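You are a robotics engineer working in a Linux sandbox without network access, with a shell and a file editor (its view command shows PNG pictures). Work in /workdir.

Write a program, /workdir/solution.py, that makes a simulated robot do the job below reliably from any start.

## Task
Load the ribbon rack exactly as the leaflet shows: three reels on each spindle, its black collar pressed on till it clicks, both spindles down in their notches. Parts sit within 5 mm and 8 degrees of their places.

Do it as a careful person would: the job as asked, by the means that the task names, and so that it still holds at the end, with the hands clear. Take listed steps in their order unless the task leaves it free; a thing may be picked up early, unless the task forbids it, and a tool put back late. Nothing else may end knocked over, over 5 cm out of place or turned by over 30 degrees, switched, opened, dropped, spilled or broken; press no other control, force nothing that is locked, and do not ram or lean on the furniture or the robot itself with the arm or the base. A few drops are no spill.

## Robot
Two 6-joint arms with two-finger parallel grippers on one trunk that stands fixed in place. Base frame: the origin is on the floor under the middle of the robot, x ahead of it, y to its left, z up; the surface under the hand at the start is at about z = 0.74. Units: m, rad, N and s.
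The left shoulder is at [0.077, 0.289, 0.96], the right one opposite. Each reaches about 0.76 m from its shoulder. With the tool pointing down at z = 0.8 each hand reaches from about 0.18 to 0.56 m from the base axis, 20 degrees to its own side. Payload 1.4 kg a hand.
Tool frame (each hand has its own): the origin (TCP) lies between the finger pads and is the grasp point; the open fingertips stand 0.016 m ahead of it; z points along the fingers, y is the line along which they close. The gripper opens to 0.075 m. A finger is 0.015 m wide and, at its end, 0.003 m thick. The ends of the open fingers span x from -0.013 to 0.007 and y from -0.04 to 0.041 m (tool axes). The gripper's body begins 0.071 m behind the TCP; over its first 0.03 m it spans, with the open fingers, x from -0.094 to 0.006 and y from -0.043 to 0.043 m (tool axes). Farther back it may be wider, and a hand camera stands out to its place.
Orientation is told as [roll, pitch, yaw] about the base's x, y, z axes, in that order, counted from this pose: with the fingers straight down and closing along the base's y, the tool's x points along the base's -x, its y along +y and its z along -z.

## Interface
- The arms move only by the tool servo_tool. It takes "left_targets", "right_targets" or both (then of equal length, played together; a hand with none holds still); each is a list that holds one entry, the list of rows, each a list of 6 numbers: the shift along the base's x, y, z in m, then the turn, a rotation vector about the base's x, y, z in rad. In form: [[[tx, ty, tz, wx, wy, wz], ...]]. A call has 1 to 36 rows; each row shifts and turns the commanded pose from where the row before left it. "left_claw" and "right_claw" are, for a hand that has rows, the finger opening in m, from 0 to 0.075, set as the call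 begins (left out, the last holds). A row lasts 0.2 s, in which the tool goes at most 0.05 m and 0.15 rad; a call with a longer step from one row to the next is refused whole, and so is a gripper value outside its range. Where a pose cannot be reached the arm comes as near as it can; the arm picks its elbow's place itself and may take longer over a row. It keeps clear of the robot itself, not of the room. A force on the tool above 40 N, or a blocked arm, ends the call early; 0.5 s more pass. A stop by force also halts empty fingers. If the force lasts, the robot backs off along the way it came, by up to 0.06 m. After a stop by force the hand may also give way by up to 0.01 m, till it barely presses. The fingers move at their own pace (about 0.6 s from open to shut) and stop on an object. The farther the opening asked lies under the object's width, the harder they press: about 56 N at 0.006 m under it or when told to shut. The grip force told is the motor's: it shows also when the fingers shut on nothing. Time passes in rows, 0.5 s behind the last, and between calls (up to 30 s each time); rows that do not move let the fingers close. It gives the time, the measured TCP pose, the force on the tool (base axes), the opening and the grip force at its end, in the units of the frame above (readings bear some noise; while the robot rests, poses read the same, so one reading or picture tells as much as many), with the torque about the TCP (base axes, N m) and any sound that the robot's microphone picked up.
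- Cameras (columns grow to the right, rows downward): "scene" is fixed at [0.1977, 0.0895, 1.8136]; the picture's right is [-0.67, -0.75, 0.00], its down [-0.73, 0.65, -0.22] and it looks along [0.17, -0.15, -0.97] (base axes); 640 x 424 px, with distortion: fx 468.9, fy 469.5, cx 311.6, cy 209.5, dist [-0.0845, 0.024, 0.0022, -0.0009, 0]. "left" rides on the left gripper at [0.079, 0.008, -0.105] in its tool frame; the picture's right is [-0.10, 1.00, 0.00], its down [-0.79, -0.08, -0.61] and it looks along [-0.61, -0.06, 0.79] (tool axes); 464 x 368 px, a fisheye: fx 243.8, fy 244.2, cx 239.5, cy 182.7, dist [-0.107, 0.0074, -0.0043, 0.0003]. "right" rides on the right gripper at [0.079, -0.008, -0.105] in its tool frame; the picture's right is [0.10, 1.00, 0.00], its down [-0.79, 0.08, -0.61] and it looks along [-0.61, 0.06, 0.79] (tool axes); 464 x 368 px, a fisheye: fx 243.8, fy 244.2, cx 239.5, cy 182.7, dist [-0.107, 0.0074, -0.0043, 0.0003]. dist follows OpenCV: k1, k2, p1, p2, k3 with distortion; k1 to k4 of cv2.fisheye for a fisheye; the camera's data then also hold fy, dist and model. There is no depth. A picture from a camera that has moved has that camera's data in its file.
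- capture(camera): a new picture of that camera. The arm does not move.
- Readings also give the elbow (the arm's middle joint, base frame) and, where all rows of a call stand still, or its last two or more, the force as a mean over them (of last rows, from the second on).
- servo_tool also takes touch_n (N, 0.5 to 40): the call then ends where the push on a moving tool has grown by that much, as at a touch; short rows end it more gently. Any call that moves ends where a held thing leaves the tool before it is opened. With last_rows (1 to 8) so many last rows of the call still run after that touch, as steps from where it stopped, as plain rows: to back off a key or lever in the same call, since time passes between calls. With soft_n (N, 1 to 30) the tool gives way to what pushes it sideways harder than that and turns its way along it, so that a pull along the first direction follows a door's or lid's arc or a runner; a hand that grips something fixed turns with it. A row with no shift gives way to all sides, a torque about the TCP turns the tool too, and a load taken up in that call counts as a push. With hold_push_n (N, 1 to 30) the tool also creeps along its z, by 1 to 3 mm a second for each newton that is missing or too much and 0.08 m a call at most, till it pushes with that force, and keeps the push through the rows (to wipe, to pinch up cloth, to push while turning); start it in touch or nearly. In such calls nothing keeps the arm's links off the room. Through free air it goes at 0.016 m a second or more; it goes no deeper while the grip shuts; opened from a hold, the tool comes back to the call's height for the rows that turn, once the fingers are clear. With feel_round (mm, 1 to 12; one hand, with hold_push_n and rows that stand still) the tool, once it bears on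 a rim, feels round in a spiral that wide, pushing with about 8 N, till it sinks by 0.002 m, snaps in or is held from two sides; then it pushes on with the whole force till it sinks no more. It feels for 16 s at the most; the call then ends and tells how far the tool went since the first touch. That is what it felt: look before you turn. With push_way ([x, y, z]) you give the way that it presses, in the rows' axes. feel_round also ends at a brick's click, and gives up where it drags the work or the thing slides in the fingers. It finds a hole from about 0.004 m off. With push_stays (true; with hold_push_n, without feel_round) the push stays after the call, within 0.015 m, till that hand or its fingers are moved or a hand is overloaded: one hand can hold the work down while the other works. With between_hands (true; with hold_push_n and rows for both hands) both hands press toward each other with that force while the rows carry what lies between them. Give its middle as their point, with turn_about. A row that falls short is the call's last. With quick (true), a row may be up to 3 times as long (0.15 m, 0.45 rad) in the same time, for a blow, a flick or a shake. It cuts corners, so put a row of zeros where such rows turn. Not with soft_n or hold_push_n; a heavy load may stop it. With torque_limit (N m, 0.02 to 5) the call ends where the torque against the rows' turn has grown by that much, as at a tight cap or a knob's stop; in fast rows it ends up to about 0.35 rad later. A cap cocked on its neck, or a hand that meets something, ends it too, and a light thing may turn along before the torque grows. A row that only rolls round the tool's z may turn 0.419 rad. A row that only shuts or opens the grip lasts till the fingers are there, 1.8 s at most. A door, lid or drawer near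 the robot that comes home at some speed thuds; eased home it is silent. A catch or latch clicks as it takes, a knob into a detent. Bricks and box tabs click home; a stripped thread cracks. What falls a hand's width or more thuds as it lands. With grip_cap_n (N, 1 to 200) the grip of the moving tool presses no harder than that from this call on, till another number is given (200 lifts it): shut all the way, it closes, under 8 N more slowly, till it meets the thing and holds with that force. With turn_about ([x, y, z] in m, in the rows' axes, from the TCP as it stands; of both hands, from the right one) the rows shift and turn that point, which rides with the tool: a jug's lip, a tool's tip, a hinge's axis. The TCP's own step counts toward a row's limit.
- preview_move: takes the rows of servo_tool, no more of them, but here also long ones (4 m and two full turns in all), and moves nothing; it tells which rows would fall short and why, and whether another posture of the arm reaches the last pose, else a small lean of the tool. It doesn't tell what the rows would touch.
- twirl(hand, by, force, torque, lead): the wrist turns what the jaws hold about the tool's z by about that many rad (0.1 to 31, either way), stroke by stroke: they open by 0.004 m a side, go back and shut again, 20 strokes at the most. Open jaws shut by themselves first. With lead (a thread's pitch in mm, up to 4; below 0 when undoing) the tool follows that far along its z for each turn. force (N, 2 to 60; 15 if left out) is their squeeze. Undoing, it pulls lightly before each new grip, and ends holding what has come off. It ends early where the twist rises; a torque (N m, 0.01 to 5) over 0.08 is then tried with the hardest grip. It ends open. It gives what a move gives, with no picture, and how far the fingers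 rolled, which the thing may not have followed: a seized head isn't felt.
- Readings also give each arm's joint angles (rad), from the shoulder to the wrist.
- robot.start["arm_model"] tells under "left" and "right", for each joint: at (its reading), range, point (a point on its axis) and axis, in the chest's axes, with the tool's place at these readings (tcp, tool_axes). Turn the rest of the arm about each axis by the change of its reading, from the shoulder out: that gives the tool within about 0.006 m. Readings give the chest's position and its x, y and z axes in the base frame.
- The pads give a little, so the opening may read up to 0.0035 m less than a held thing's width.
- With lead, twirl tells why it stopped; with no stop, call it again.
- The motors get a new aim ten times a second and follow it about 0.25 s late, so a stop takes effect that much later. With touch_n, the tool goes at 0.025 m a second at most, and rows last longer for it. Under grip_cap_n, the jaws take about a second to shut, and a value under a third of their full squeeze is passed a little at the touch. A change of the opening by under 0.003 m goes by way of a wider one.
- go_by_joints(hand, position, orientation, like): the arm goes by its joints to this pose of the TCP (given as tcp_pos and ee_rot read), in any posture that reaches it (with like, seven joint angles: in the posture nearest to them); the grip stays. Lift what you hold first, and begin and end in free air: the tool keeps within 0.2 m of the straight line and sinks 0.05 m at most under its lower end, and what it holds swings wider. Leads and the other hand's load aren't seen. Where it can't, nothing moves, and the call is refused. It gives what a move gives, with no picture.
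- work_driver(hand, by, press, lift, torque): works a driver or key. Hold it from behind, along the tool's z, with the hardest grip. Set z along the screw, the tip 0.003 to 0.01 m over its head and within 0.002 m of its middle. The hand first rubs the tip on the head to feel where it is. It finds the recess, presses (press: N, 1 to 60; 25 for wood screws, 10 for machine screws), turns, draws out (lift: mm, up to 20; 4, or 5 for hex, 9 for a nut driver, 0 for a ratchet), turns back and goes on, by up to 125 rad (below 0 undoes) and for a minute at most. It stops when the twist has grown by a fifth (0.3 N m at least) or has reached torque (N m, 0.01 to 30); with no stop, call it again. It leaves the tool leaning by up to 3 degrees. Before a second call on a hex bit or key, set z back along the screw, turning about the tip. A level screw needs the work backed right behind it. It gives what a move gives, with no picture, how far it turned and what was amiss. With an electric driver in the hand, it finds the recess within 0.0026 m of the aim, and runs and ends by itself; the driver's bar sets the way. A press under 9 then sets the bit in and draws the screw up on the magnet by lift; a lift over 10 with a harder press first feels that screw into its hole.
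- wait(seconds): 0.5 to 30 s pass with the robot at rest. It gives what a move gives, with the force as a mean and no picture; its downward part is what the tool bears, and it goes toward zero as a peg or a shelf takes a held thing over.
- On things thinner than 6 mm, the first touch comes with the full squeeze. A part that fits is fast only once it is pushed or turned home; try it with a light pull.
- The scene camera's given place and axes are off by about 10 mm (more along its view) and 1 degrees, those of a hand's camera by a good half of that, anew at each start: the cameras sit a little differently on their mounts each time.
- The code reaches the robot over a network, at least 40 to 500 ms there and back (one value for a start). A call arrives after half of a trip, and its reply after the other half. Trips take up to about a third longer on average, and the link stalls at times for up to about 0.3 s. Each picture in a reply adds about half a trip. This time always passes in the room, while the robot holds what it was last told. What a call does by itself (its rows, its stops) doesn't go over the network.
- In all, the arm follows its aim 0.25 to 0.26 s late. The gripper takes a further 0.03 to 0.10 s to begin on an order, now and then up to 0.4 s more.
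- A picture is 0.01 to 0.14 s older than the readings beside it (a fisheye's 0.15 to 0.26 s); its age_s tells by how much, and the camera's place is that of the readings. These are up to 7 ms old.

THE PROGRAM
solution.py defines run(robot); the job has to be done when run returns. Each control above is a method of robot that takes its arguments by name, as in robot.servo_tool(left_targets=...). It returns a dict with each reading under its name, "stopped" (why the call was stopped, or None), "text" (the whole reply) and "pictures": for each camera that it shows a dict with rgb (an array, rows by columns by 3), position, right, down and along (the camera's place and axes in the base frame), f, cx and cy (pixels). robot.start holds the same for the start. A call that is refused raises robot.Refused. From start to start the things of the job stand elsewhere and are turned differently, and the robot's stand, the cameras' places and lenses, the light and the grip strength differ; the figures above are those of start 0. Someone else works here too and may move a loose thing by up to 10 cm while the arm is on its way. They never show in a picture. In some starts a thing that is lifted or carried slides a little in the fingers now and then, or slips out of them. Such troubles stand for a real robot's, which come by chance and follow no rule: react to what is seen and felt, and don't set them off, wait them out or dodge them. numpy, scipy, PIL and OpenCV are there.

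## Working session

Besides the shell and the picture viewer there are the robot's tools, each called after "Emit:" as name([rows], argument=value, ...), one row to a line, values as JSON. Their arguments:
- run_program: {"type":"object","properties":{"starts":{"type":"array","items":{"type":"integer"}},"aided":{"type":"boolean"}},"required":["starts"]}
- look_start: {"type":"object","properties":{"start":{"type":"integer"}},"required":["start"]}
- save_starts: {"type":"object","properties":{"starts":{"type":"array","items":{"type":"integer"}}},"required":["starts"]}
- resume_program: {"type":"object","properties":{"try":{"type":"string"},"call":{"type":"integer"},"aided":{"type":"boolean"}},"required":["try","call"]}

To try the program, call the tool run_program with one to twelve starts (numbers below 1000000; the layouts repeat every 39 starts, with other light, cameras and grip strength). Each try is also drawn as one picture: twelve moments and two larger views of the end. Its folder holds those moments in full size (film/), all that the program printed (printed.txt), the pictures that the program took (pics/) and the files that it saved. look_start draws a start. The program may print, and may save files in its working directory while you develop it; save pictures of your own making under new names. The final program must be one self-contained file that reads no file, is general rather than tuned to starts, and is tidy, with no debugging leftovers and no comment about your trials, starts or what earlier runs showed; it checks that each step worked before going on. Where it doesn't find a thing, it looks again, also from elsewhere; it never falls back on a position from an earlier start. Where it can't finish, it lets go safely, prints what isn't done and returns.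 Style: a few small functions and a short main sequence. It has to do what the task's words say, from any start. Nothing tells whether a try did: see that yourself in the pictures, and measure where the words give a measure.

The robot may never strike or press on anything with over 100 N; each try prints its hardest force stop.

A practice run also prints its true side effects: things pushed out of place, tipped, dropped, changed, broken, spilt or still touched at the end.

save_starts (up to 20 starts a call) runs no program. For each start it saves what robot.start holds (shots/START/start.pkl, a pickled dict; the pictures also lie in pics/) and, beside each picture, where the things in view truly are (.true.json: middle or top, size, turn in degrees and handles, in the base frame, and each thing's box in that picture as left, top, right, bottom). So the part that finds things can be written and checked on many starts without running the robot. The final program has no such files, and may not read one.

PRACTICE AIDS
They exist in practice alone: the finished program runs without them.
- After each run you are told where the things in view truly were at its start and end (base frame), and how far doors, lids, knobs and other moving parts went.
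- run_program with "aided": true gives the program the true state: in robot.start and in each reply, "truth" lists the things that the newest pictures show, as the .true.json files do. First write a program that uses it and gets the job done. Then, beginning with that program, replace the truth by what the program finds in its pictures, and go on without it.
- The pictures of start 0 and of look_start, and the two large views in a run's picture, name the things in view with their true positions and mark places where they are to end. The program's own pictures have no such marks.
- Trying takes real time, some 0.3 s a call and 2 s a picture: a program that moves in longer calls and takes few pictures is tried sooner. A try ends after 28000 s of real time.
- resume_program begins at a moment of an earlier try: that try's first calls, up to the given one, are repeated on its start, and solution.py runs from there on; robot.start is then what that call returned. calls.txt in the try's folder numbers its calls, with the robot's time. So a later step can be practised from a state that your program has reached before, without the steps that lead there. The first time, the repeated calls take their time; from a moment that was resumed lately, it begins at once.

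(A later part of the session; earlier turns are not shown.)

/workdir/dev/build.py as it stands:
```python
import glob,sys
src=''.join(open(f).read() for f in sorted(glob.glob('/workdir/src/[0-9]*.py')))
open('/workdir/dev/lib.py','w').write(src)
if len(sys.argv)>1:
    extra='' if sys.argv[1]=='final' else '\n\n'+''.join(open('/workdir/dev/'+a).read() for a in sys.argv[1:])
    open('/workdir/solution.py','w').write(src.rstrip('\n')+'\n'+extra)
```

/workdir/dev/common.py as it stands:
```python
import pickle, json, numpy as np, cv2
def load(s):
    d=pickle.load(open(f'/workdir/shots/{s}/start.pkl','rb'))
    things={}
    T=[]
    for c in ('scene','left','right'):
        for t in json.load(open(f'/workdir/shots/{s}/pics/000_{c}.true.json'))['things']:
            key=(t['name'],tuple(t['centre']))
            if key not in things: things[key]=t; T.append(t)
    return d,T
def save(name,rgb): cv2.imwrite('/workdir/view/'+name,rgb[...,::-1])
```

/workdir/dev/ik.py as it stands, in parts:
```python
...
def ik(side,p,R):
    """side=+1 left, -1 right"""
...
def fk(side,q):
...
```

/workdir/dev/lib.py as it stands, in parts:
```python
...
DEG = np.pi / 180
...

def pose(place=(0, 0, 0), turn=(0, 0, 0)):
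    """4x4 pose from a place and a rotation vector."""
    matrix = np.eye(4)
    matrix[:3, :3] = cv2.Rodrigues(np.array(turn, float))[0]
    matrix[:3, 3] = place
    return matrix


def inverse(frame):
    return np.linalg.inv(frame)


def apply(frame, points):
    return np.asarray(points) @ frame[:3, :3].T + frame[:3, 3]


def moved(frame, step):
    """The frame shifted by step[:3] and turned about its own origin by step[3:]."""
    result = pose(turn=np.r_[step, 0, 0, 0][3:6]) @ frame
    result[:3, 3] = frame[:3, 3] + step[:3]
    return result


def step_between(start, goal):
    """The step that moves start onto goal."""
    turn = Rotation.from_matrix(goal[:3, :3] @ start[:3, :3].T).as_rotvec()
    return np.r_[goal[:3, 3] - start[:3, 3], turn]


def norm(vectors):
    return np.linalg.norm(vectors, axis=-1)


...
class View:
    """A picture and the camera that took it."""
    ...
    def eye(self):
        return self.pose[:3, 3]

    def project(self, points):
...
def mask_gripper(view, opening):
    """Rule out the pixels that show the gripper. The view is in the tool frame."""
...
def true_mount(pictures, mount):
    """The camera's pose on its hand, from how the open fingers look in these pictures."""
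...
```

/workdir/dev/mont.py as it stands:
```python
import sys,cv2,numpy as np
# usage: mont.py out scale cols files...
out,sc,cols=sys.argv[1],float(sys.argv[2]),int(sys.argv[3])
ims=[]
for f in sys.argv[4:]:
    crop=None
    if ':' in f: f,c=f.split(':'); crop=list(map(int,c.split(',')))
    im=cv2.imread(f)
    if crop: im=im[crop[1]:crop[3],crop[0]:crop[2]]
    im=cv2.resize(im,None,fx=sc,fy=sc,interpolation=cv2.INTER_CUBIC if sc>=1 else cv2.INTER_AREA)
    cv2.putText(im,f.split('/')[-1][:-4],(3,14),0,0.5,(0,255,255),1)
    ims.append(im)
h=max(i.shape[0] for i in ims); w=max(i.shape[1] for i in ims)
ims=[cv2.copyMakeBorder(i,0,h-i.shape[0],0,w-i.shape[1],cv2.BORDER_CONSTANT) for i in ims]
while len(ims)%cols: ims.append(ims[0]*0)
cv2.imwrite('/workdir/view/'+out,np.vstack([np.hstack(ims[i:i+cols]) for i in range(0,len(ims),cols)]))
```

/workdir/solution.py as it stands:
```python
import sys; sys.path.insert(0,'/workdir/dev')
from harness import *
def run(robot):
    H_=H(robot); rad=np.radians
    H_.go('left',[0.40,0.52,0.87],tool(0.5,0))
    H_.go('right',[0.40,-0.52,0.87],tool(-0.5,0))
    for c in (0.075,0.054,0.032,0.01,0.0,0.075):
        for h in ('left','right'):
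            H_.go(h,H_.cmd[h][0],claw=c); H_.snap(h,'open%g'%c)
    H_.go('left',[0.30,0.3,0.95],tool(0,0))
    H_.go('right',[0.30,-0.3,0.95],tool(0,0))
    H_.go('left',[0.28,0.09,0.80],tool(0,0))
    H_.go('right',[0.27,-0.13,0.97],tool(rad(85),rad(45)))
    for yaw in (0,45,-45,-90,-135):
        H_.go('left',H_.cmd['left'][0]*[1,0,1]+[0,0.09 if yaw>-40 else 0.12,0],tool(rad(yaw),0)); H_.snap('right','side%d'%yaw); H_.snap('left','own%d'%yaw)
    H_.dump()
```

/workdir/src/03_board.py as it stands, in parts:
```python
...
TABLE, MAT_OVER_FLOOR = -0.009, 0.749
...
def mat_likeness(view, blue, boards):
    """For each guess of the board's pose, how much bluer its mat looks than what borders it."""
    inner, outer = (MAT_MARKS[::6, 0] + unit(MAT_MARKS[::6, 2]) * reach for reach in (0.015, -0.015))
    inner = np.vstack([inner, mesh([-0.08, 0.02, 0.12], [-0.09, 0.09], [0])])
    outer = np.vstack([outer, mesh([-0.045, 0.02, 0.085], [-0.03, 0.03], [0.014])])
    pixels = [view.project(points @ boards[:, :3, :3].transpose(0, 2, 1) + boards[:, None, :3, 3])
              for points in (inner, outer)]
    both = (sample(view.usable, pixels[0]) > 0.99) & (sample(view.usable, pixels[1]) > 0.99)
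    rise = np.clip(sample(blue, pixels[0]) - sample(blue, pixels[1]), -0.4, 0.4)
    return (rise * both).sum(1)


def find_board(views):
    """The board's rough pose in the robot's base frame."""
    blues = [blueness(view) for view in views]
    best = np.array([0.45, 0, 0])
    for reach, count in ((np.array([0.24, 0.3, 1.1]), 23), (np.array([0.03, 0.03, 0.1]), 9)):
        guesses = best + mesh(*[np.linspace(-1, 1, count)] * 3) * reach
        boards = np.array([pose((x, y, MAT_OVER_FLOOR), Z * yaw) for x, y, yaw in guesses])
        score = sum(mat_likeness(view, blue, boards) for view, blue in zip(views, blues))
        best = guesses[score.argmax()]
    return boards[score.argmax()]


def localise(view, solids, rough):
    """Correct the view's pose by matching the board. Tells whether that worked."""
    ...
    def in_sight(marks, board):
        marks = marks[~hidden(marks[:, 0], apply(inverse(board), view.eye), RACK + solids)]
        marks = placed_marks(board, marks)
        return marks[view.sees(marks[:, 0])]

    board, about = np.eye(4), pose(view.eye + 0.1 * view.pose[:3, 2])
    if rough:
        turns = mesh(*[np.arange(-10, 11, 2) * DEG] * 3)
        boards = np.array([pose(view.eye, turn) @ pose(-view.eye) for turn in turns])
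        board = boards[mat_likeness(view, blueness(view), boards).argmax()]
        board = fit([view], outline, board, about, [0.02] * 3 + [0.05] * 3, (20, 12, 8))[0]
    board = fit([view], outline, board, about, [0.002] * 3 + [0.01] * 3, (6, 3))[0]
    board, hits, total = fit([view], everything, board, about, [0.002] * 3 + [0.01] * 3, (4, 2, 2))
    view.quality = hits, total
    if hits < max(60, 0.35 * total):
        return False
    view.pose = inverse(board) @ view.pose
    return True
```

View /workdir/view/mask.png

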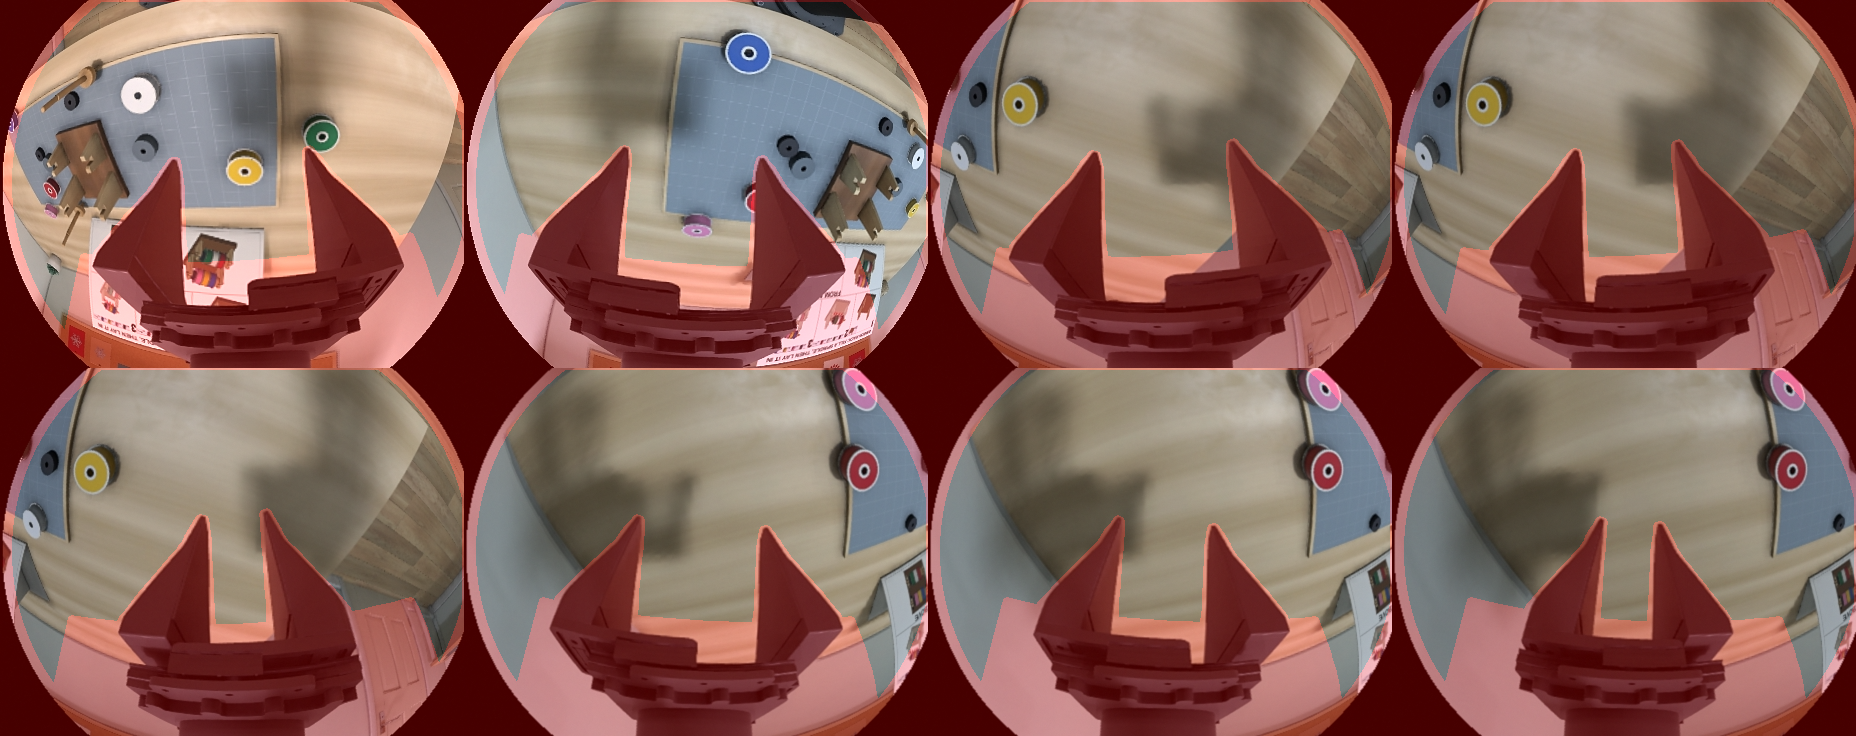

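```bash
cd /workdir/dev; cat > t_mount2.py <<'E'
from lib import *
from common import *
np.set_printoptions(precision=2,suppress=True,linewidth=200)
DOWN=np.diag([-1.,1,-1])
A={'left':[],'right':[]}; M={'left':[],'right':[]}
for s in range(40):
    r,_=load(s)
    for h in A:
        T=np.eye(4); T[:3,:3]=Rotation.from_euler('xyz',r[h+'_ee_rot']).as_matrix()@DOWN; T[:3,3]=r[h+'_tcp_pos']
        m0=inverse(T)@View(r['pictures'][h]).pose
        m=true_mount([r['pictures'][h]],m0)
        M[h].append(np.r_[m0[:3,3]*1e3,Rotation.from_matrix(m0[:3,:3]).as_rotvec()*57.3])
        if m is None: print(s,h,'none'); continue
        A[h].append(step_between(m0,m)*([1e3]*3+[57.3]*3))
for h in A:
    a=np.array(A[h]); print(h,a.mean(0),a.std(0),abs(a).max(0)); print(np.mean(M[h],0),np.std(M[h],0))
E
python3 t_mount2.py
```

```text
left [-1.97  0.54  3.53 -0.12  0.42  0.06] [4.21 3.72 4.93 0.27 0.13 0.13] [ 9.67 10.4  13.78  0.76  0.71  0.35]
[  79.1     7.64 -106.02  -28.45  -31.38   91.78] [0.82 0.77 0.28 0.07 0.07 0.06]
right [-0.71 -0.07  2.14 -0.11  0.45  0.06] [4.92 3.19 4.97 0.24 0.1  0.12] [10.22  8.16 14.04  0.61  0.67  0.33]
[  79.13   -7.72 -105.72  -30.57  -27.73   81.1 ] [0.66 0.32 0.62 0.05 0.08 0.06]
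```

```bash
cd /workdir; python3 - <<'E'
p='src/01_geometry.py'; s=open(p).read()
a=s.index("def pose("); b=s.index("def norm(")
s=s[:a]+'''def pose(place=(0, 0, 0), turn=(0, 0, 0)):
    """4x4 pose from a place and a rotation vector. Like its kin below, it also takes stacks."""
    place, turn = np.broadcast_arrays(place, turn)
    matrix = np.tile(np.eye(4), turn.shape[:-1] + (1, 1))
    matrix[..., :3, :3] = Rotation.from_rotvec(np.array(turn, float)).as_matrix()
    matrix[..., :3, 3] = place
    return matrix


def inverse(frame):
    return np.linalg.inv(frame)


def apply(frame, points):
    result = np.atleast_2d(points) @ frame[..., :3, :3].swapaxes(-1, -2) + frame[..., None, :3, 3]
    return result if np.ndim(points) > 1 else result[..., 0, :]


def moved(frame, step):
    """The frame shifted by step[:3] and turned about its own origin by step[3:]."""
    result = pose(turn=step[..., 3:]) @ frame
    result[..., :3, 3] = frame[..., :3, 3] + step[..., :3]
    return result


def step_between(start, goal):
    """The step that moves start onto goal."""
    turn = Rotation.from_matrix(goal[..., :3, :3] @ start[..., :3, :3].swapaxes(-1, -2))
    return np.concatenate([goal[..., :3, 3] - start[..., :3, 3], turn.as_rotvec()], -1)


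'''+s[b:]
open(p,'w').write(s)
p='src/03_board.py'; s=open(p).read()
s=s.replace("""    pixels = [view.project(points @ boards[:, :3, :3].transpose(0, 2, 1) + boards[:, None, :3, 3])
              for points in (inner, outer)]
""","""    pixels = [view.project(apply(boards, points)) for points in (inner, outer)]
""")
s=s.replace("""        boards = np.array([pose((x, y, MAT_OVER_FLOOR), Z * yaw) for x, y, yaw in guesses])
""","""        boards = pose(guesses * [1, 1, 0] + MAT_OVER_FLOOR * Z, guesses * Z)
""")
s=s.replace("""        boards = np.array([pose(view.eye, turn) @ pose(-view.eye) for turn in turns])
""","""        boards = pose(view.eye, turns) @ pose(-view.eye)
""")
open(p,'w').write(s)
E
cat > src/06_arm.py <<'E'

# ---------------------------------------------------------------- the arms

DOWN = pose(turn=np.pi * Y)                      # the tool with its fingers straight down
TOOL_IN_WRIST = DOWN @ pose((0.044, 0, 0.1663))
JOINT_RANGE = np.array([(-2.58, 3.02), (-1.536, 2.059), (0.45, 3.054),
                        (-1.536, 1.536), (0.3, 2.84), (-2.059, 2.059)])
# How far a pose may be off its reading, by cause: each joint's offset, four joints' sag,
# a shift of the whole arm, and a shift and turn within the hand.
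ERROR_SPREAD = np.r_[[0.04] * 6, [0.05] * 4, [0.015] * 3, [0.002] * 3, [0.01] * 3]


def chain(side, joints):
    """For these joint angles: the tool's pose, and each joint's place and axis."""
    links = [((0.06, 0.3 * side, 0.96), -side * Z, 0), ((0.02, 0, 0), Y, 0),
             ((0, 0, 0.264), Y, 90), ((0.245, 0, 0.06), Y, 90),
             ((0, 0, -0.074), side * X, 90), ((0, 0, 0), side * Z, 0)]
    frame, places, axes = np.eye(4), [], []
    for k, (offset, axis, zero) in enumerate(links):
        frame = frame @ pose(offset, (joints[..., k, None] - zero * DEG) * axis)
        places.append(frame[..., :3, 3])
        axes.append(frame[..., :3, :3] @ axis)
    return frame @ TOOL_IN_WRIST, np.stack(places, -2), np.stack(axes, -2)


def joint_angles(side, tool):
    """The joint angles for a pose of the tool. Out of reach, the elbow comes out straight."""
    x, y, z = np.moveaxis((tool @ inverse(TOOL_IN_WRIST))[..., :3, 3] - (0.06, 0.3 * side, 0.96), -1, 0)
    heading = np.arctan2(y, x)
    local = pose(turn=-heading[..., None] * Z) @ tool
    pitch = np.arctan2(-local[..., 2, 2], local[..., 0, 2])
    out, up = np.hypot(x, y) - 0.02 - 0.074 * np.cos(pitch), z + 0.074 * np.sin(pitch)
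    upper, lower, span = 0.264, np.hypot(0.245, 0.06), np.hypot(out, up)

    def corner(a, b, opposite):
        return np.arccos(np.clip((a * a + b * b - opposite ** 2) / (2 * a * b), -1, 1))

    shoulder = np.arctan2(out, up) - corner(upper, span, lower)
    elbow = np.pi - corner(upper, lower, span) + np.arctan2(0.06, 0.245)
    local = pose(turn=(np.pi / 2 - pitch)[..., None] * Y) @ local
    return np.stack([-side * heading, shoulder, elbow, pitch + np.pi / 2 - shoulder - elbow,
                     np.pi / 2 + side * np.arcsin(np.clip(local[..., 1, 2], -1, 1)),
                     side * np.arctan2(-local[..., 0, 1], -local[..., 0, 0])], -1)


def leeway(joints):
    """How far the nearest joint is from the end of its range."""
    return np.minimum(joints - JOINT_RANGE[:, 0], JOINT_RANGE[:, 1] - joints).min(-1)


def error_effects(side, joints):
    """The step by which each cause of error moves the tool."""
    tool, places, axes = chain(side, joints)
    turns = np.concatenate([np.cross(axes, tool[..., None, :3, 3] - places), axes], -1)
    hand = apply(tool, (-0.04, 0, -0.11))[..., None, :]
    weights = np.concatenate([places[..., 2:5, :], hand], -2)
    loads = [(np.cross(Z, weights[..., k:, :] - places[..., k + 1, None, :])
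              * axes[..., k + 1, None, :]).sum((-1, -2)) for k in range(4)]
    own = tool[..., :3, :3].swapaxes(-1, -2)
    none = np.zeros_like(own)
    rigid = np.block([[none + np.eye(3), none], [own, none], [none, own]])
    return np.concatenate([turns, turns[..., 1:5, :] * np.stack(loads, -1)[..., None], rigid], -2)


class Arm:
    """One arm. It learns from its pictures how its true pose differs from its readings."""

    def __init__(self, cell, name):
        self.cell, self.name, self.side = cell, name, 1 if name == 'left' else -1
        self.mount = inverse(self.reading) @ View(cell.state['pictures'][name]).pose
        self.errors, self.lessons = np.zeros(len(ERROR_SPREAD)), []

    def sensor(self, name):
        return np.array(self.cell.state[f'{self.name}_{name}'])

    @property
    def reading(self):
        turn = Rotation.from_euler('xyz', self.sensor('ee_rot')).as_rotvec()
        return pose(self.sensor('tcp_pos'), turn) @ DOWN

    @property
    def joints(self):
        return joint_angles(self.side, self.reading)

    @property
    def tool(self):
        return self.true_pose(self.joints)

    def true_pose(self, joints):
        error = self.errors @ error_effects(self.side, joints)
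        return inverse(self.cell.board) @ moved(chain(self.side, joints)[0], error)

    def solve(self, goals):
        """The joint readings at which the tool truly has these poses."""
        goals = self.cell.board @ goals
        joints = joint_angles(self.side, goals)
        for _ in range(4):
            joints = joint_angles(self.side, moved(goals, -self.errors @ error_effects(self.side, joints)))
        return joints

    def learn(self, tool):
        """Take in where the tool truly is. The newest lesson counts most."""
        noise = np.repeat([0.001, 0.004], 3)
        error = step_between(self.reading, self.cell.board @ tool)
        self.lessons.append(np.c_[error_effects(self.side, self.joints).T, error] / noise[:, None])
        rows = np.vstack(self.lessons + [10 * self.lessons[-1]])
        effects, errors = rows[:, :-1], rows[:, -1]
        self.errors = np.linalg.solve(effects.T @ effects + np.diag(ERROR_SPREAD ** -2), effects.T @ errors)

E
python3 dev/build.py; cd dev; cat > t_arm.py <<'E'
from lib import *
import ik, time, pickle
from common import *
np.set_printoptions(precision=3,suppress=True,linewidth=200)
for s in (1,-1):
    q=np.array([.3,.5,1.4,1.0,1.57,0])+np.random.uniform(-.5,.5,(5,6))*[1,1,1,1,2,4]
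    T,P,A=chain(s,q); print(abs(joint_angles(s,T)-q).max(), abs(ik.fk(s,q[0])[0]-T[0,:3,3]).max(), abs(ik.fk(s,q[0])[1]-T[0,:3,:3]).max(), error_effects(s,q).shape,error_effects(s,q[0]).shape)
for s in range(39):
    r,T=load(s); t0=time.time()
    v=[View(r['pictures'][c]) for c in ('scene','left','right')]
    B=find_board(v[:1]); B2=find_board(v)
    b=[t for t in T if 'board' in t['name']][0]
    f=lambda B:np.r_[(B[:2,3]-b['centre'][:2])*1e3,np.degrees(np.arctan2(B[1,0],B[0,0]))-b['yaw']-90].round(0)
    print(s,f(B),f(B2),round(time.time()-t0,1))
E
python3 t_arm.py
```

```text
1.1102230246251565e-15 2.7755575615628914e-17 1.1102230246251565e-16 (5, 19, 6) (19, 6)
1.5543122344752192e-15 0.0 1.1102230246251565e-16 (5, 19, 6) (19, 6)
0 [10.  3.  0.] [ 3. -5.  1.] 1.2
1 [-7.  3. -1.] [ 8. 10.  1.] 1.1
2 [10. -3.  0.] [ 3. -3.  0.] 1.2
3 [-7. 15.  0.] [-7.  8.  0.] 1.1
4 [-5. 20.  1.] [ 2. 12.  3.] 1.1
5 [16. 12.  1.] [ 9. -8.  0.] 1.1
6 [-21.  18.   1.] [ 1. 10.  0.] 1.2
7 [3. 8. 0.] [-5. -5.  0.] 1.1
8 [ 1. -0. -1.] [ 1. -0.  0.] 1.2
9 [-12.  -5.   1.] [-19.  -5.   1.] 1.3
10 [31. -0.  0.] [-5. -8.  0.] 1.2
11 [  8. -23.   1.] [  8. -15.   1.] 1.2
12 [2. 7. 1.] [-5. -8.  1.] 1.4
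13 [2. 3. 1.] [ 2. -5.  1.] 1.3
14 [ 8. 12.  1.] [23.  4.  4.] 1.2
15 [-14.  -0.   0.] [-7. -8.  1.] 1.3
16 [18. -2. -1.] [10. -9.  0.] 1.4
17 [-5. 17.  0.] [-5.  4.  0.] 1.1
18 [ 2. 29. -1.] [ 2. 14.  1.] 1.2
19 [  9. -12.   0.] [  9. -20.   0.] 1.1Traceback (most recent call last):
  File "/workdir/dev/t_arm.py", line 12, in <module>
    b=[t for t in T if 'board' in t['name']][0]
      ~~~~~~~~~~~~~~~~~~~~~~~~~~~~~~~~~~~~~~^^^
IndexError: list index out of range
```

```bash
cd /workdir/dev; cat > t_arm.py <<'E'
from lib import *
from common import *
np.set_printoptions(precision=3,suppress=True,linewidth=200)
for s in range(20,40):
    r,T=load(s)
    v=[View(r['pictures'][c]) for c in ('scene','left','right')]
    B=find_board(v[:1]); B2=find_board(v)
    b=[t for t in T if 'rack' in t['name']][0]
    f=lambda B:np.r_[(apply(B,.02*X)[:2]-b['centre'][:2])*1e3,np.degrees(np.arctan2(B[1,0],B[0,0]))-b['yaw']-90].round(0)
    print(s,f(B),f(B2), [t['name'] for t in T] if s==20 else '')
E
python3 t_arm.py
```

```text
Traceback (most recent call last):
  File "/workdir/dev/t_arm.py", line 8, in <module>
    b=[t for t in T if 'rack' in t['name']][0]
      ~~~~~~~~~~~~~~~~~~~~~~~~~~~~~~~~~~~~~^^^
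IndexError: list index out of range
```

```bash
cd /workdir/dev; sed -i "s/    b=\[t for t in T if 'rack' in t\['name'\]\]\[0\]/    b=[t for t in T if 'rack' in t['name']]\n    if not b: print(s,[t['name'] for t in T],B[:2,3],B2[:2,3]); continue\n    b=b[0]/" t_arm.py; python3 t_arm.py; python3 mont.py m.png 1 3 ../shots/20/pics/000_scene.png ../shots/20/pics/000_left.png ../shots/20/pics/000_right.png
```

```text
20 ['wooden spindle', 'red ribbon reel', 'white ribbon reel', 'green ribbon reel', 'wooden spindle', 'blue ribbon reel', 'yellow ribbon reel', 'pink ribbon reel', 'black collar', 'black collar'] [0.472 0.082] [0.472 0.089]
21 [-26.  20.   0.] [-27.  12.  -1.] 
22 [-11.  24.  -1.] [-18.  17.   0.] 
23 ['wooden spindle', 'red ribbon reel', 'white ribbon reel', 'green ribbon reel', 'wooden spindle', 'blue ribbon reel', 'yellow ribbon reel', 'pink ribbon reel', 'black collar', 'black collar'] [ 0.479 -0.094] [ 0.479 -0.097]
24 [1. 0. 1.] [1. 0. 1.] 
25 [ 8. -9.  0.] [ 8. -5. -1.] 
26 [ 1.  4. -1.] [1. 4. 0.] 
27 [ 24. -13.  -1.] [ 9. -4.  1.] 
28 [3. 5. 1.] [2. 5. 1.] 
29 [15. -8.  0.] [ 8. -7.  1.] 
30 [  1. -18.   0.] [1. 4. 0.] 
31 [  8. -14.  -1.] [ 8. -2.  0.] 
32 [-13.  30.  -1.] [ -7. -26.   3.] 
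33 [-13.   3.   0.] [-13.   3.   0.] 
34 [16. -0.  0.] [1. 8. 1.] 
35 [-5. 18.  0.] [ 2. 18.  0.] 
36 [ -4. -15.   0.] [ -4. -15.   0.] 
37 [ -5. -23.   0.] [  2. -16.  -1.] 
38 [10. 25.  0.] [ 3. 18.  0.] 
39 [  3. -24.   0.] [  3. -17.   0.] 
```

View /workdir/view/m.png

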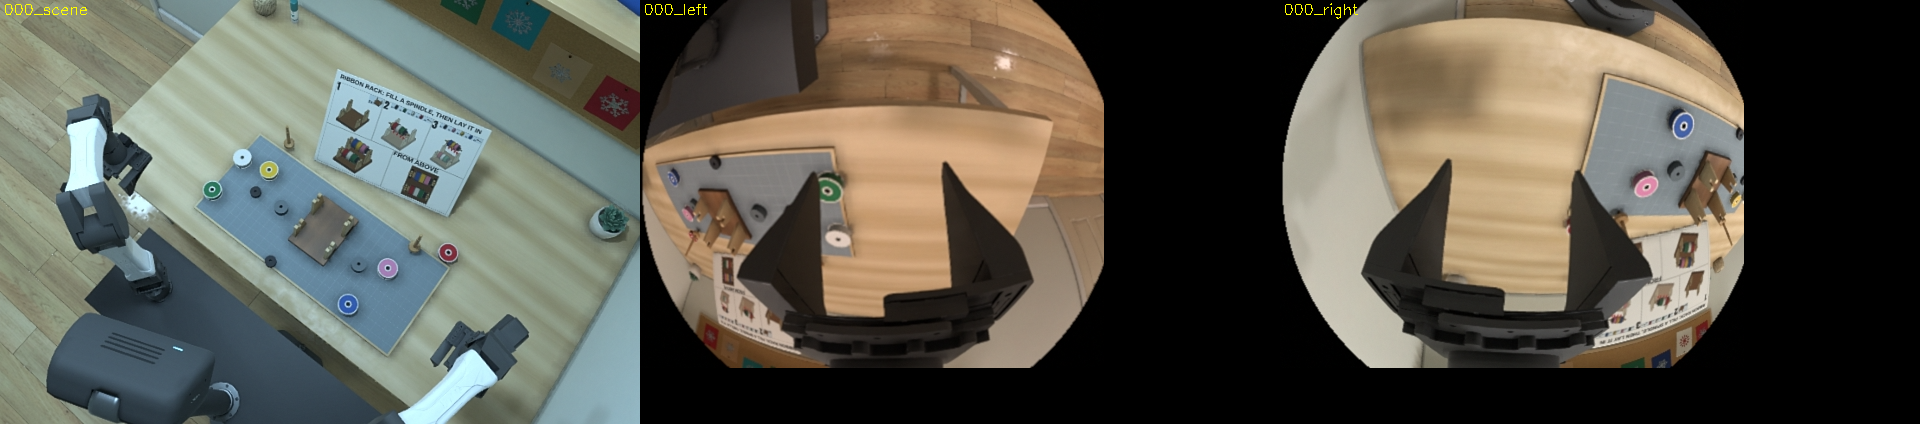

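```bash
cd /workdir; ls runs/005_start9 runs/005_start9/pics | head -40; head -12 runs/005_start9/calls.txt | cut -c1-250; python3 - <<'E'
import pickle
L=pickle.load(open('runs/005_start9/log.pkl','rb'))
print(L[0]['r'])
E
```

```text
runs/005_start9:
calls.txt
film
film.png
log.pkl
pics
printed.txt
solution.py

runs/005_start9/pics:
000_left.json
000_left.png
000_right.json
000_right.png
000_scene.json
000_scene.png
006_left.json
006_left.png
009_right.json
009_right.png
012_left.json
012_left.png
016_right.json
016_right.png
019_left.json
019_left.png
023_right.json
023_right.png
026_left.json
026_left.png
029_right.json
029_right.png
033_left.json
033_left.png
036_right.json
036_right.png
040_left.json
040_left.png
043_right.json
043_right.png
1 2.0 s servo_tool
2 3.6 s servo_tool
3 4.6 s servo_tool
4 5.7 s wait
5 5.8 s capture
6 6.6 s servo_tool
7 7.7 s wait
8 7.8 s capture
9 8.8 s servo_tool
10 9.9 s wait
11 10.0 s capture
12 11.1 s servo_tool
{'stopped': None, 'time': 5.7, 'left_tcp_pos': [0.3995, 0.5203, 0.8715], 'left_ee_rot': [0.004, -0.004, 0.496], 'left_ft_force': [-0.6, -0.8, -0.2], 'left_mean force': [-1.46, -1.15, -0.46], 'left_ft_torque': [0.01, 0.01, 0.0], 'left_opening': 0.075, 'left_gripper_force': 0.1, 'left_joint angles': [-0.567, 0.745, 0.0, 1.236, 1.157, 1.574, -0.07], 'left_elbow': [0.2272, 0.406, 1.1535], 'right_tcp_pos': [0.4005, -0.5206, 0.871], 'right_ee_rot': [-0.002, 0.002, -0.496], 'right_ft_force': [-2.5, 2.1, 0.4], 'right_mean force': [-2.48, 1.68, -0.24], 'right_ft_torque': [-0.02, 0.01, -0.02], 'right_opening': 0.0751, 'right_gripper_force': 0.1, 'right_joint angles': [-0.567, 0.757, 0.0, 1.216, 1.169, 1.573, -0.07], 'right_elbow': [0.2282, -0.4093, 1.1532], 'chest position': [-0.0, -0.0001, 0.96], 'chest axes': [[1.0, 0.0, 0.0], [0.0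, 1.0, 0.0], [0.0, 0.0, 1.0]]}
```

```bash
cd /workdir; cat > dev/rec.py <<'E'
"""dev only: records every reply; replays the first calls of an earlier run when resuming."""
import pickle, json, os, traceback, time
class Rec:
    def __init__(s, robot):
        s.robot=robot; s.Refused=robot.Refused; s.calls=[]; s.old=[]; s.start=robot.start; s.notes=[]; s.offline=False
        if robot.start.get('time',0)>0.5 and os.path.exists('/workdir/dev/replay.json'):
            c=json.load(open('/workdir/dev/replay.json')); d=pickle.load(open('/workdir/runs/'+c['from']+'/rec.pkl','rb'))
            s.start=d['start']; s.old=d['calls'][:c['calls']]
    def __getattr__(s,name):
        def call(**k):
            n=len(s.calls)
            if n<len(s.old):
                assert s.old[n][0]==name,(n,name,s.old[n][0])
                s.calls.append(s.old[n]); return s.old[n][2]
            r=getattr(s.robot,name)(**k); s.calls.append((name,k,r)); return r
        return call
    def dump(s): pickle.dump(dict(start=s.start,calls=s.calls,notes=s.notes),open('rec.pkl','wb'))
def recorded(main):
    def run(robot):
        r=Rec(robot)
        try: main(r)
        except Exception: traceback.print_exc(file=__import__('sys').stdout)
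        finally: r.dump()
    return run
E
cat > dev/x_base.py <<'E'
import sys; sys.path.insert(0,'/workdir/dev')
from rec import recorded
np.set_printoptions(precision=1,suppress=True,linewidth=200)
U=np.repeat([1e3,1/DEG],3)
def hand(place,yaw=0,tilt=0): return pose(place,yaw*DEG*Z)@pose(turn=-tilt*DEG*Y)@DOWN
class XCell:
    def __init__(s,robot):
        s.robot,s.state=robot,robot.start
        s.board=find_board([View(p) for p in s.state['pictures'].values()])
        s.arms={n:XArm(s,n) for n in ('left','right')}
        t=s.state.get('truth')
        if t:
            t=t['things'] if isinstance(t,dict) else t
            b=[x for x in t if 'rack' in x['name']][0]
            s.tb=pose(np.r_[b['centre'][:2],.749],(b['yaw']+90)*DEG*Z)@pose(-.02*X); s.t0=t
    def true(s,name,k=0):
        x=[x for x in s.t0 if name in x['name']][k]; return apply(inverse(s.tb),x['centre'])
class XArm(Arm):
    def __init__(s,cell,name):
        Arm.__init__(s,cell,name); s.cmd=s.reading; s.pics=[]
    def send(s,rows,claw=None,say='',**k):
        if claw is not None: k[s.name+'_claw']=claw
        s.cell.state=r=s.cell.robot.servo_tool(**{s.name+'_targets':[np.array(rows).tolist()]},**k)
        for row in rows: s.cmd=moved(s.cmd,np.array(row,float))
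        if say or r['stopped']: print(len(s.cell.robot.calls),say,'at',s.tool[:3,3]*1e3,'lag',step_between(s.reading,s.cmd)*U,'F',s.sensor('ft_force'),'op %.1f'%(s.sensor('opening')*1e3),s.sensor('gripper_force'),'STOP '+r['stopped'] if r['stopped'] else '',{k:v for k,v in r.items() if 'sound' in k})
        return r
    def path(s,poses,**k):
        rows=step_between(poses[:-1],poses[1:])
        for i in range(0,len(rows),36): r=s.send(rows[i:i+36],**k)
        return r
    def travel(s,goal,**k):
        q=s.solve(goal); assert leeway(q)>0.02,q
        qs=np.linspace(s.joints,q,200); P=chain(s.side,qs)[0]; st=step_between(P[:-1],P[1:])
        n=int(np.maximum(norm(st[:,:3])/.04,norm(st[:,3:])/.13).max()*200)+1
        return s.path(chain(s.side,np.linspace(s.joints,q,n+1))[0],**k)
    def glide(s,goal,pace=.02,**k):
        q=s.solve(goal); assert leeway(q)>0.02,q
        st=step_between(s.reading,chain(s.side,q)[0]); n=int(max(norm(st[:3])/pace,norm(st[3:])/.1))+1
        return s.send([st/n]*n,**k)
    def settle(s,goal,tol=.0005,n=6,say=False):
        for i in range(n):
            e=step_between(s.tool,goal)
            if say: print('   settle',e*U)
            if norm(e[:3])<tol: break
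            s.glide(goal)
    def grip(s,w,**k): return s.send([np.zeros(6)],claw=w,**k)
    def picture(s):
        s.cell.state=s.cell.robot.wait(seconds=0.5)
        return s.cell.robot.capture(camera=s.name)['pictures'][s.name]
    def look(s,solids=[],rough=False,pic=None,say=True):
        v=View(pic or s.picture()); v.pose=s.mount; mask_gripper(v,s.sensor('opening')); t0=s.tool; v.pose=t0@s.mount
        ok=localise(v,solids,rough or not s.lessons)
        if ok: s.learn(v.pose@inverse(s.mount))
        if say: print(len(s.cell.robot.calls),'look',ok,v.quality,'change',step_between(t0,s.tool)*U)
        s.cell.robot.notes.append(dict(call=len(s.cell.robot.calls),cam=s.name,pose=v.pose,mount=s.mount,ok=ok))
        return v
    def calibrate(s,poses):
        s.travel(poses[0]); p=s.picture()
        m=true_mount([p,s.cell.robot.start['pictures'][s.name]],s.mount); print('mount',step_between(s.mount,m)*U); s.mount=m
        s.look(pic=p)
        for g in poses[1:]: s.travel(g); s.look()
E
cat > dev/x1.py <<'E'
def main(robot):
    c=XCell(robot); R,L=c.arms['right'],c.arms['left']
    L.travel(hand((-.17,.45,.23),10,0))
    R.calibrate([hand((-.1,-.28,.2),0,0),hand((0,-.15,.17),30,15),hand((-.08,-.15,.1),-20,0)])
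    # backlash
    g=hand((-.07,-.14,.08),20,0); R.glide(g,say='start')
    for ax in (Z,X,Y):
        for d in [1]*6+[-1]*10+[5,5,-5,-5]:
            R.send([np.r_[ax*d*.001,0,0,0]])
    R.settle(g,say=True)
    # touch
    for w,tilt,yaw in ((.075,0,20),(.0,0,20),(.0,25,20),(.0,-20,90)):
        g=hand((-.08,-.15,.04),yaw,tilt); R.glide(g,claw=w); R.settle(g,.001); R.look()
        R.glide(hand((-.08,-.15,.005),yaw,tilt),pace=.002,touch_n=6,say='touch'); print(c.state['text'])
        R.look(); print('   tool',R.tool[:3,3]*1e3,'tips',[apply(R.tool,(x,y,z))[2]*1e3 for x,z in ((.006,.016),(-.004,.016)) for y in (-w/2,w/2)])
        R.glide(g,say='up'); R.cmd=R.reading
run=recorded(main)
E
python3 dev/build.py x_base.py x1.py
```

```text
(no output)
```

Emit:
run_program(starts=[0], aided=true)

```text
start 0: the program ran to its end; ended at 122 s after 112 calls; force stops 0; side effects: none; picture: runs/006_start0/film.png
truly, at the start (base frame, m): wooden spindle middle [0.572, -0.164, 0.813], turned -146.0 degrees; red ribbon reel middle [0.511, -0.248, 0.76], turned -153.0 degrees; white ribbon reel middle [0.349, 0.089, 0.76], turned -21.0 degrees; green ribbon reel middle [0.435, 0.333, 0.751], turned 128.0 degrees; wooden spindle middle [0.296, 0.01, 0.813], turned -131.0 degrees; blue ribbon reel middle [0.295, -0.322, 0.76], turned -165.0 degrees; yellow ribbon reel middle [0.486, 0.22, 0.76], turned -112.0 degrees; pink ribbon reel middle [0.6, -0.339, 0.758], turned -66.0 degrees; black collar middle [0.328, -0.055, 0.755], turned -161.0 degrees; black collar middle [0.415, -0.233, 0.755], turned -88.0 degrees; ribbon rack middle [0.46, -0.065, 0.796], turned -90.0 degrees; ribbon project board middle [0.44, -0.065, 0.754], turned -90.0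 degrees
truly, at the end (base frame, m): wooden spindle middle [0.572, -0.164, 0.813], turned -146.0 degrees; red ribbon reel middle [0.511, -0.248, 0.76], turned -153.0 degrees; white ribbon reel middle [0.349, 0.089, 0.76], turned -21.0 degrees; green ribbon reel middle [0.435, 0.333, 0.751], turned 128.0 degrees; wooden spindle middle [0.296, 0.01, 0.813], turned -131.0 degrees; blue ribbon reel middle [0.295, -0.322, 0.76], turned -165.0 degrees; yellow ribbon reel middle [0.486, 0.22, 0.76], turned -112.0 degrees; pink ribbon reel middle [0.6, -0.339, 0.758], turned -66.0 degrees; black collar middle [0.328, -0.055, 0.755], turned -161.0 degrees; black collar middle [0.415, -0.233, 0.755], turned -88.0 degrees; ribbon project board middle [0.44, -0.065, 0.754], turned -90.0 degrees; ribbon rack middle [0.46, -0.065, 0.796], turned -90.0 degrees; ribbon leaflet middle [0.737, 0.032, 0.873], turned -94.0 degrees
_torque: [-0.03, -0.02, 0.01]
right_opening: 0.0001
right_gripper_force: 42.7
right_joint angles: [0.244, 0.349, 0.0, 2.416, -0.035, 1.503, -0.044]
right_elbow: [0.1664, -0.2713, 1.2076]
right joints allow a turn about the tool's z of: [2.094, -2.094]
chest position: [-0.0002, 0.0001, 0.9601]
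chest axes: [[1.0, 0.0, 0.0], [0.0, 1.0, 0.0], [0.0, 0.0, 1.0]]
stopped in row 15 (right hand): the force on the tool changed by as much as was asked; the commanded pose now lies on the row's line, as far along as the tool got
102 look True (np.int64(525), 771) change [-0.  -0.3 -0.3 -0.  -0.  -0. ]
   tool [ -79.6 -150.8   18. ] tips [np.float64(0.923079749550415), np.float64(0.923079749550415), np.float64(5.205831410299789), np.float64(5.205831410299789)]
103 up at [ -82.9 -151.2   37.1] lag [ 1.2  3.9 -9.8  0.4  0.   0.1] F [ 2.8 -0.1 -4.7] op 0.1 42.9  {}
108 look True (np.int64(446), 570) change [-0.2  1.1 -0.6  0.   0.  -0.1]
109 touch at [ -81.2 -149.8   35.3] lag [ -1.1  -2.8 -33.3  -0.1  -0.5   0.6] F [ 3.2  0.8 -1.8] op 0.1 42.8 STOP stopped in row 4 (right hand): the force on the tool changed by as much as was asked; the commanded pose now lies on the row's line, as far along as the tool got {}
time: 119.3
left_tcp_pos: [0.2618, 0.3767, 0.9807]
left_ee_rot: [0.002, 0.002, 0.199]
left_ft_force: [0.7, -0.4, 0.2]
left_ft_torque: [-0.02, 0.02, 0.04]
left_opening: 0.075
left_gripper_force: 0.1
left_joint angles: [-0.333, -0.047, 0.0, 1.869, 1.321, 1.573, -0.134]
left_elbow: [0.0673, 0.3011, 1.2231]
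right_tcp_pos: [0.3544, -0.2192, 0.7822]
right_ee_rot: [0.029, 0.359, 1.529]
right_ft_force: [3.2, 0.8, -1.8]
right_ft_torque: [-0.09, 0.01, 0.04]
right_opening: 0.0001
right_gripper_force: 42.8
right_joint angles: [0.536, 0.674, 0.0, 1.887, 0.81, 1.852, -0.955]
right_elbow: [0.2195, -0.2038, 1.1665]
right joints allow a turn about the tool's z of: [3.142, -1.047]
chest position: [-0.0002, 0.0001, 0.9601]
chest axes: [[1.0, 0.0, 0.0], [0.0, 1.0, 0.0], [0.0, 0.0, 1.0]]
stopped in row 4 (right hand): the force on the tool changed by as much as was asked; the commanded pose now lies on the row's line, as far along as the tool got
111 look True (np.int64(438), 556) change [-0.1  0.3  0.2 -0.1  0.1  0.1]
   tool [ -81.5 -149.6   35.4] tips [np.float64(22.54343002803434), np.float64(22.54343002803434), np.float64(19.055684836054937), np.float64(19.055684836054937)]
112 up at [ -80.7 -149.8   39.2] lag [ -0.3  -2.9 -32.5  -0.   -0.6   0.5] F [ 2.2  0.9 -1.2] op 0.1 42.5  {}
```

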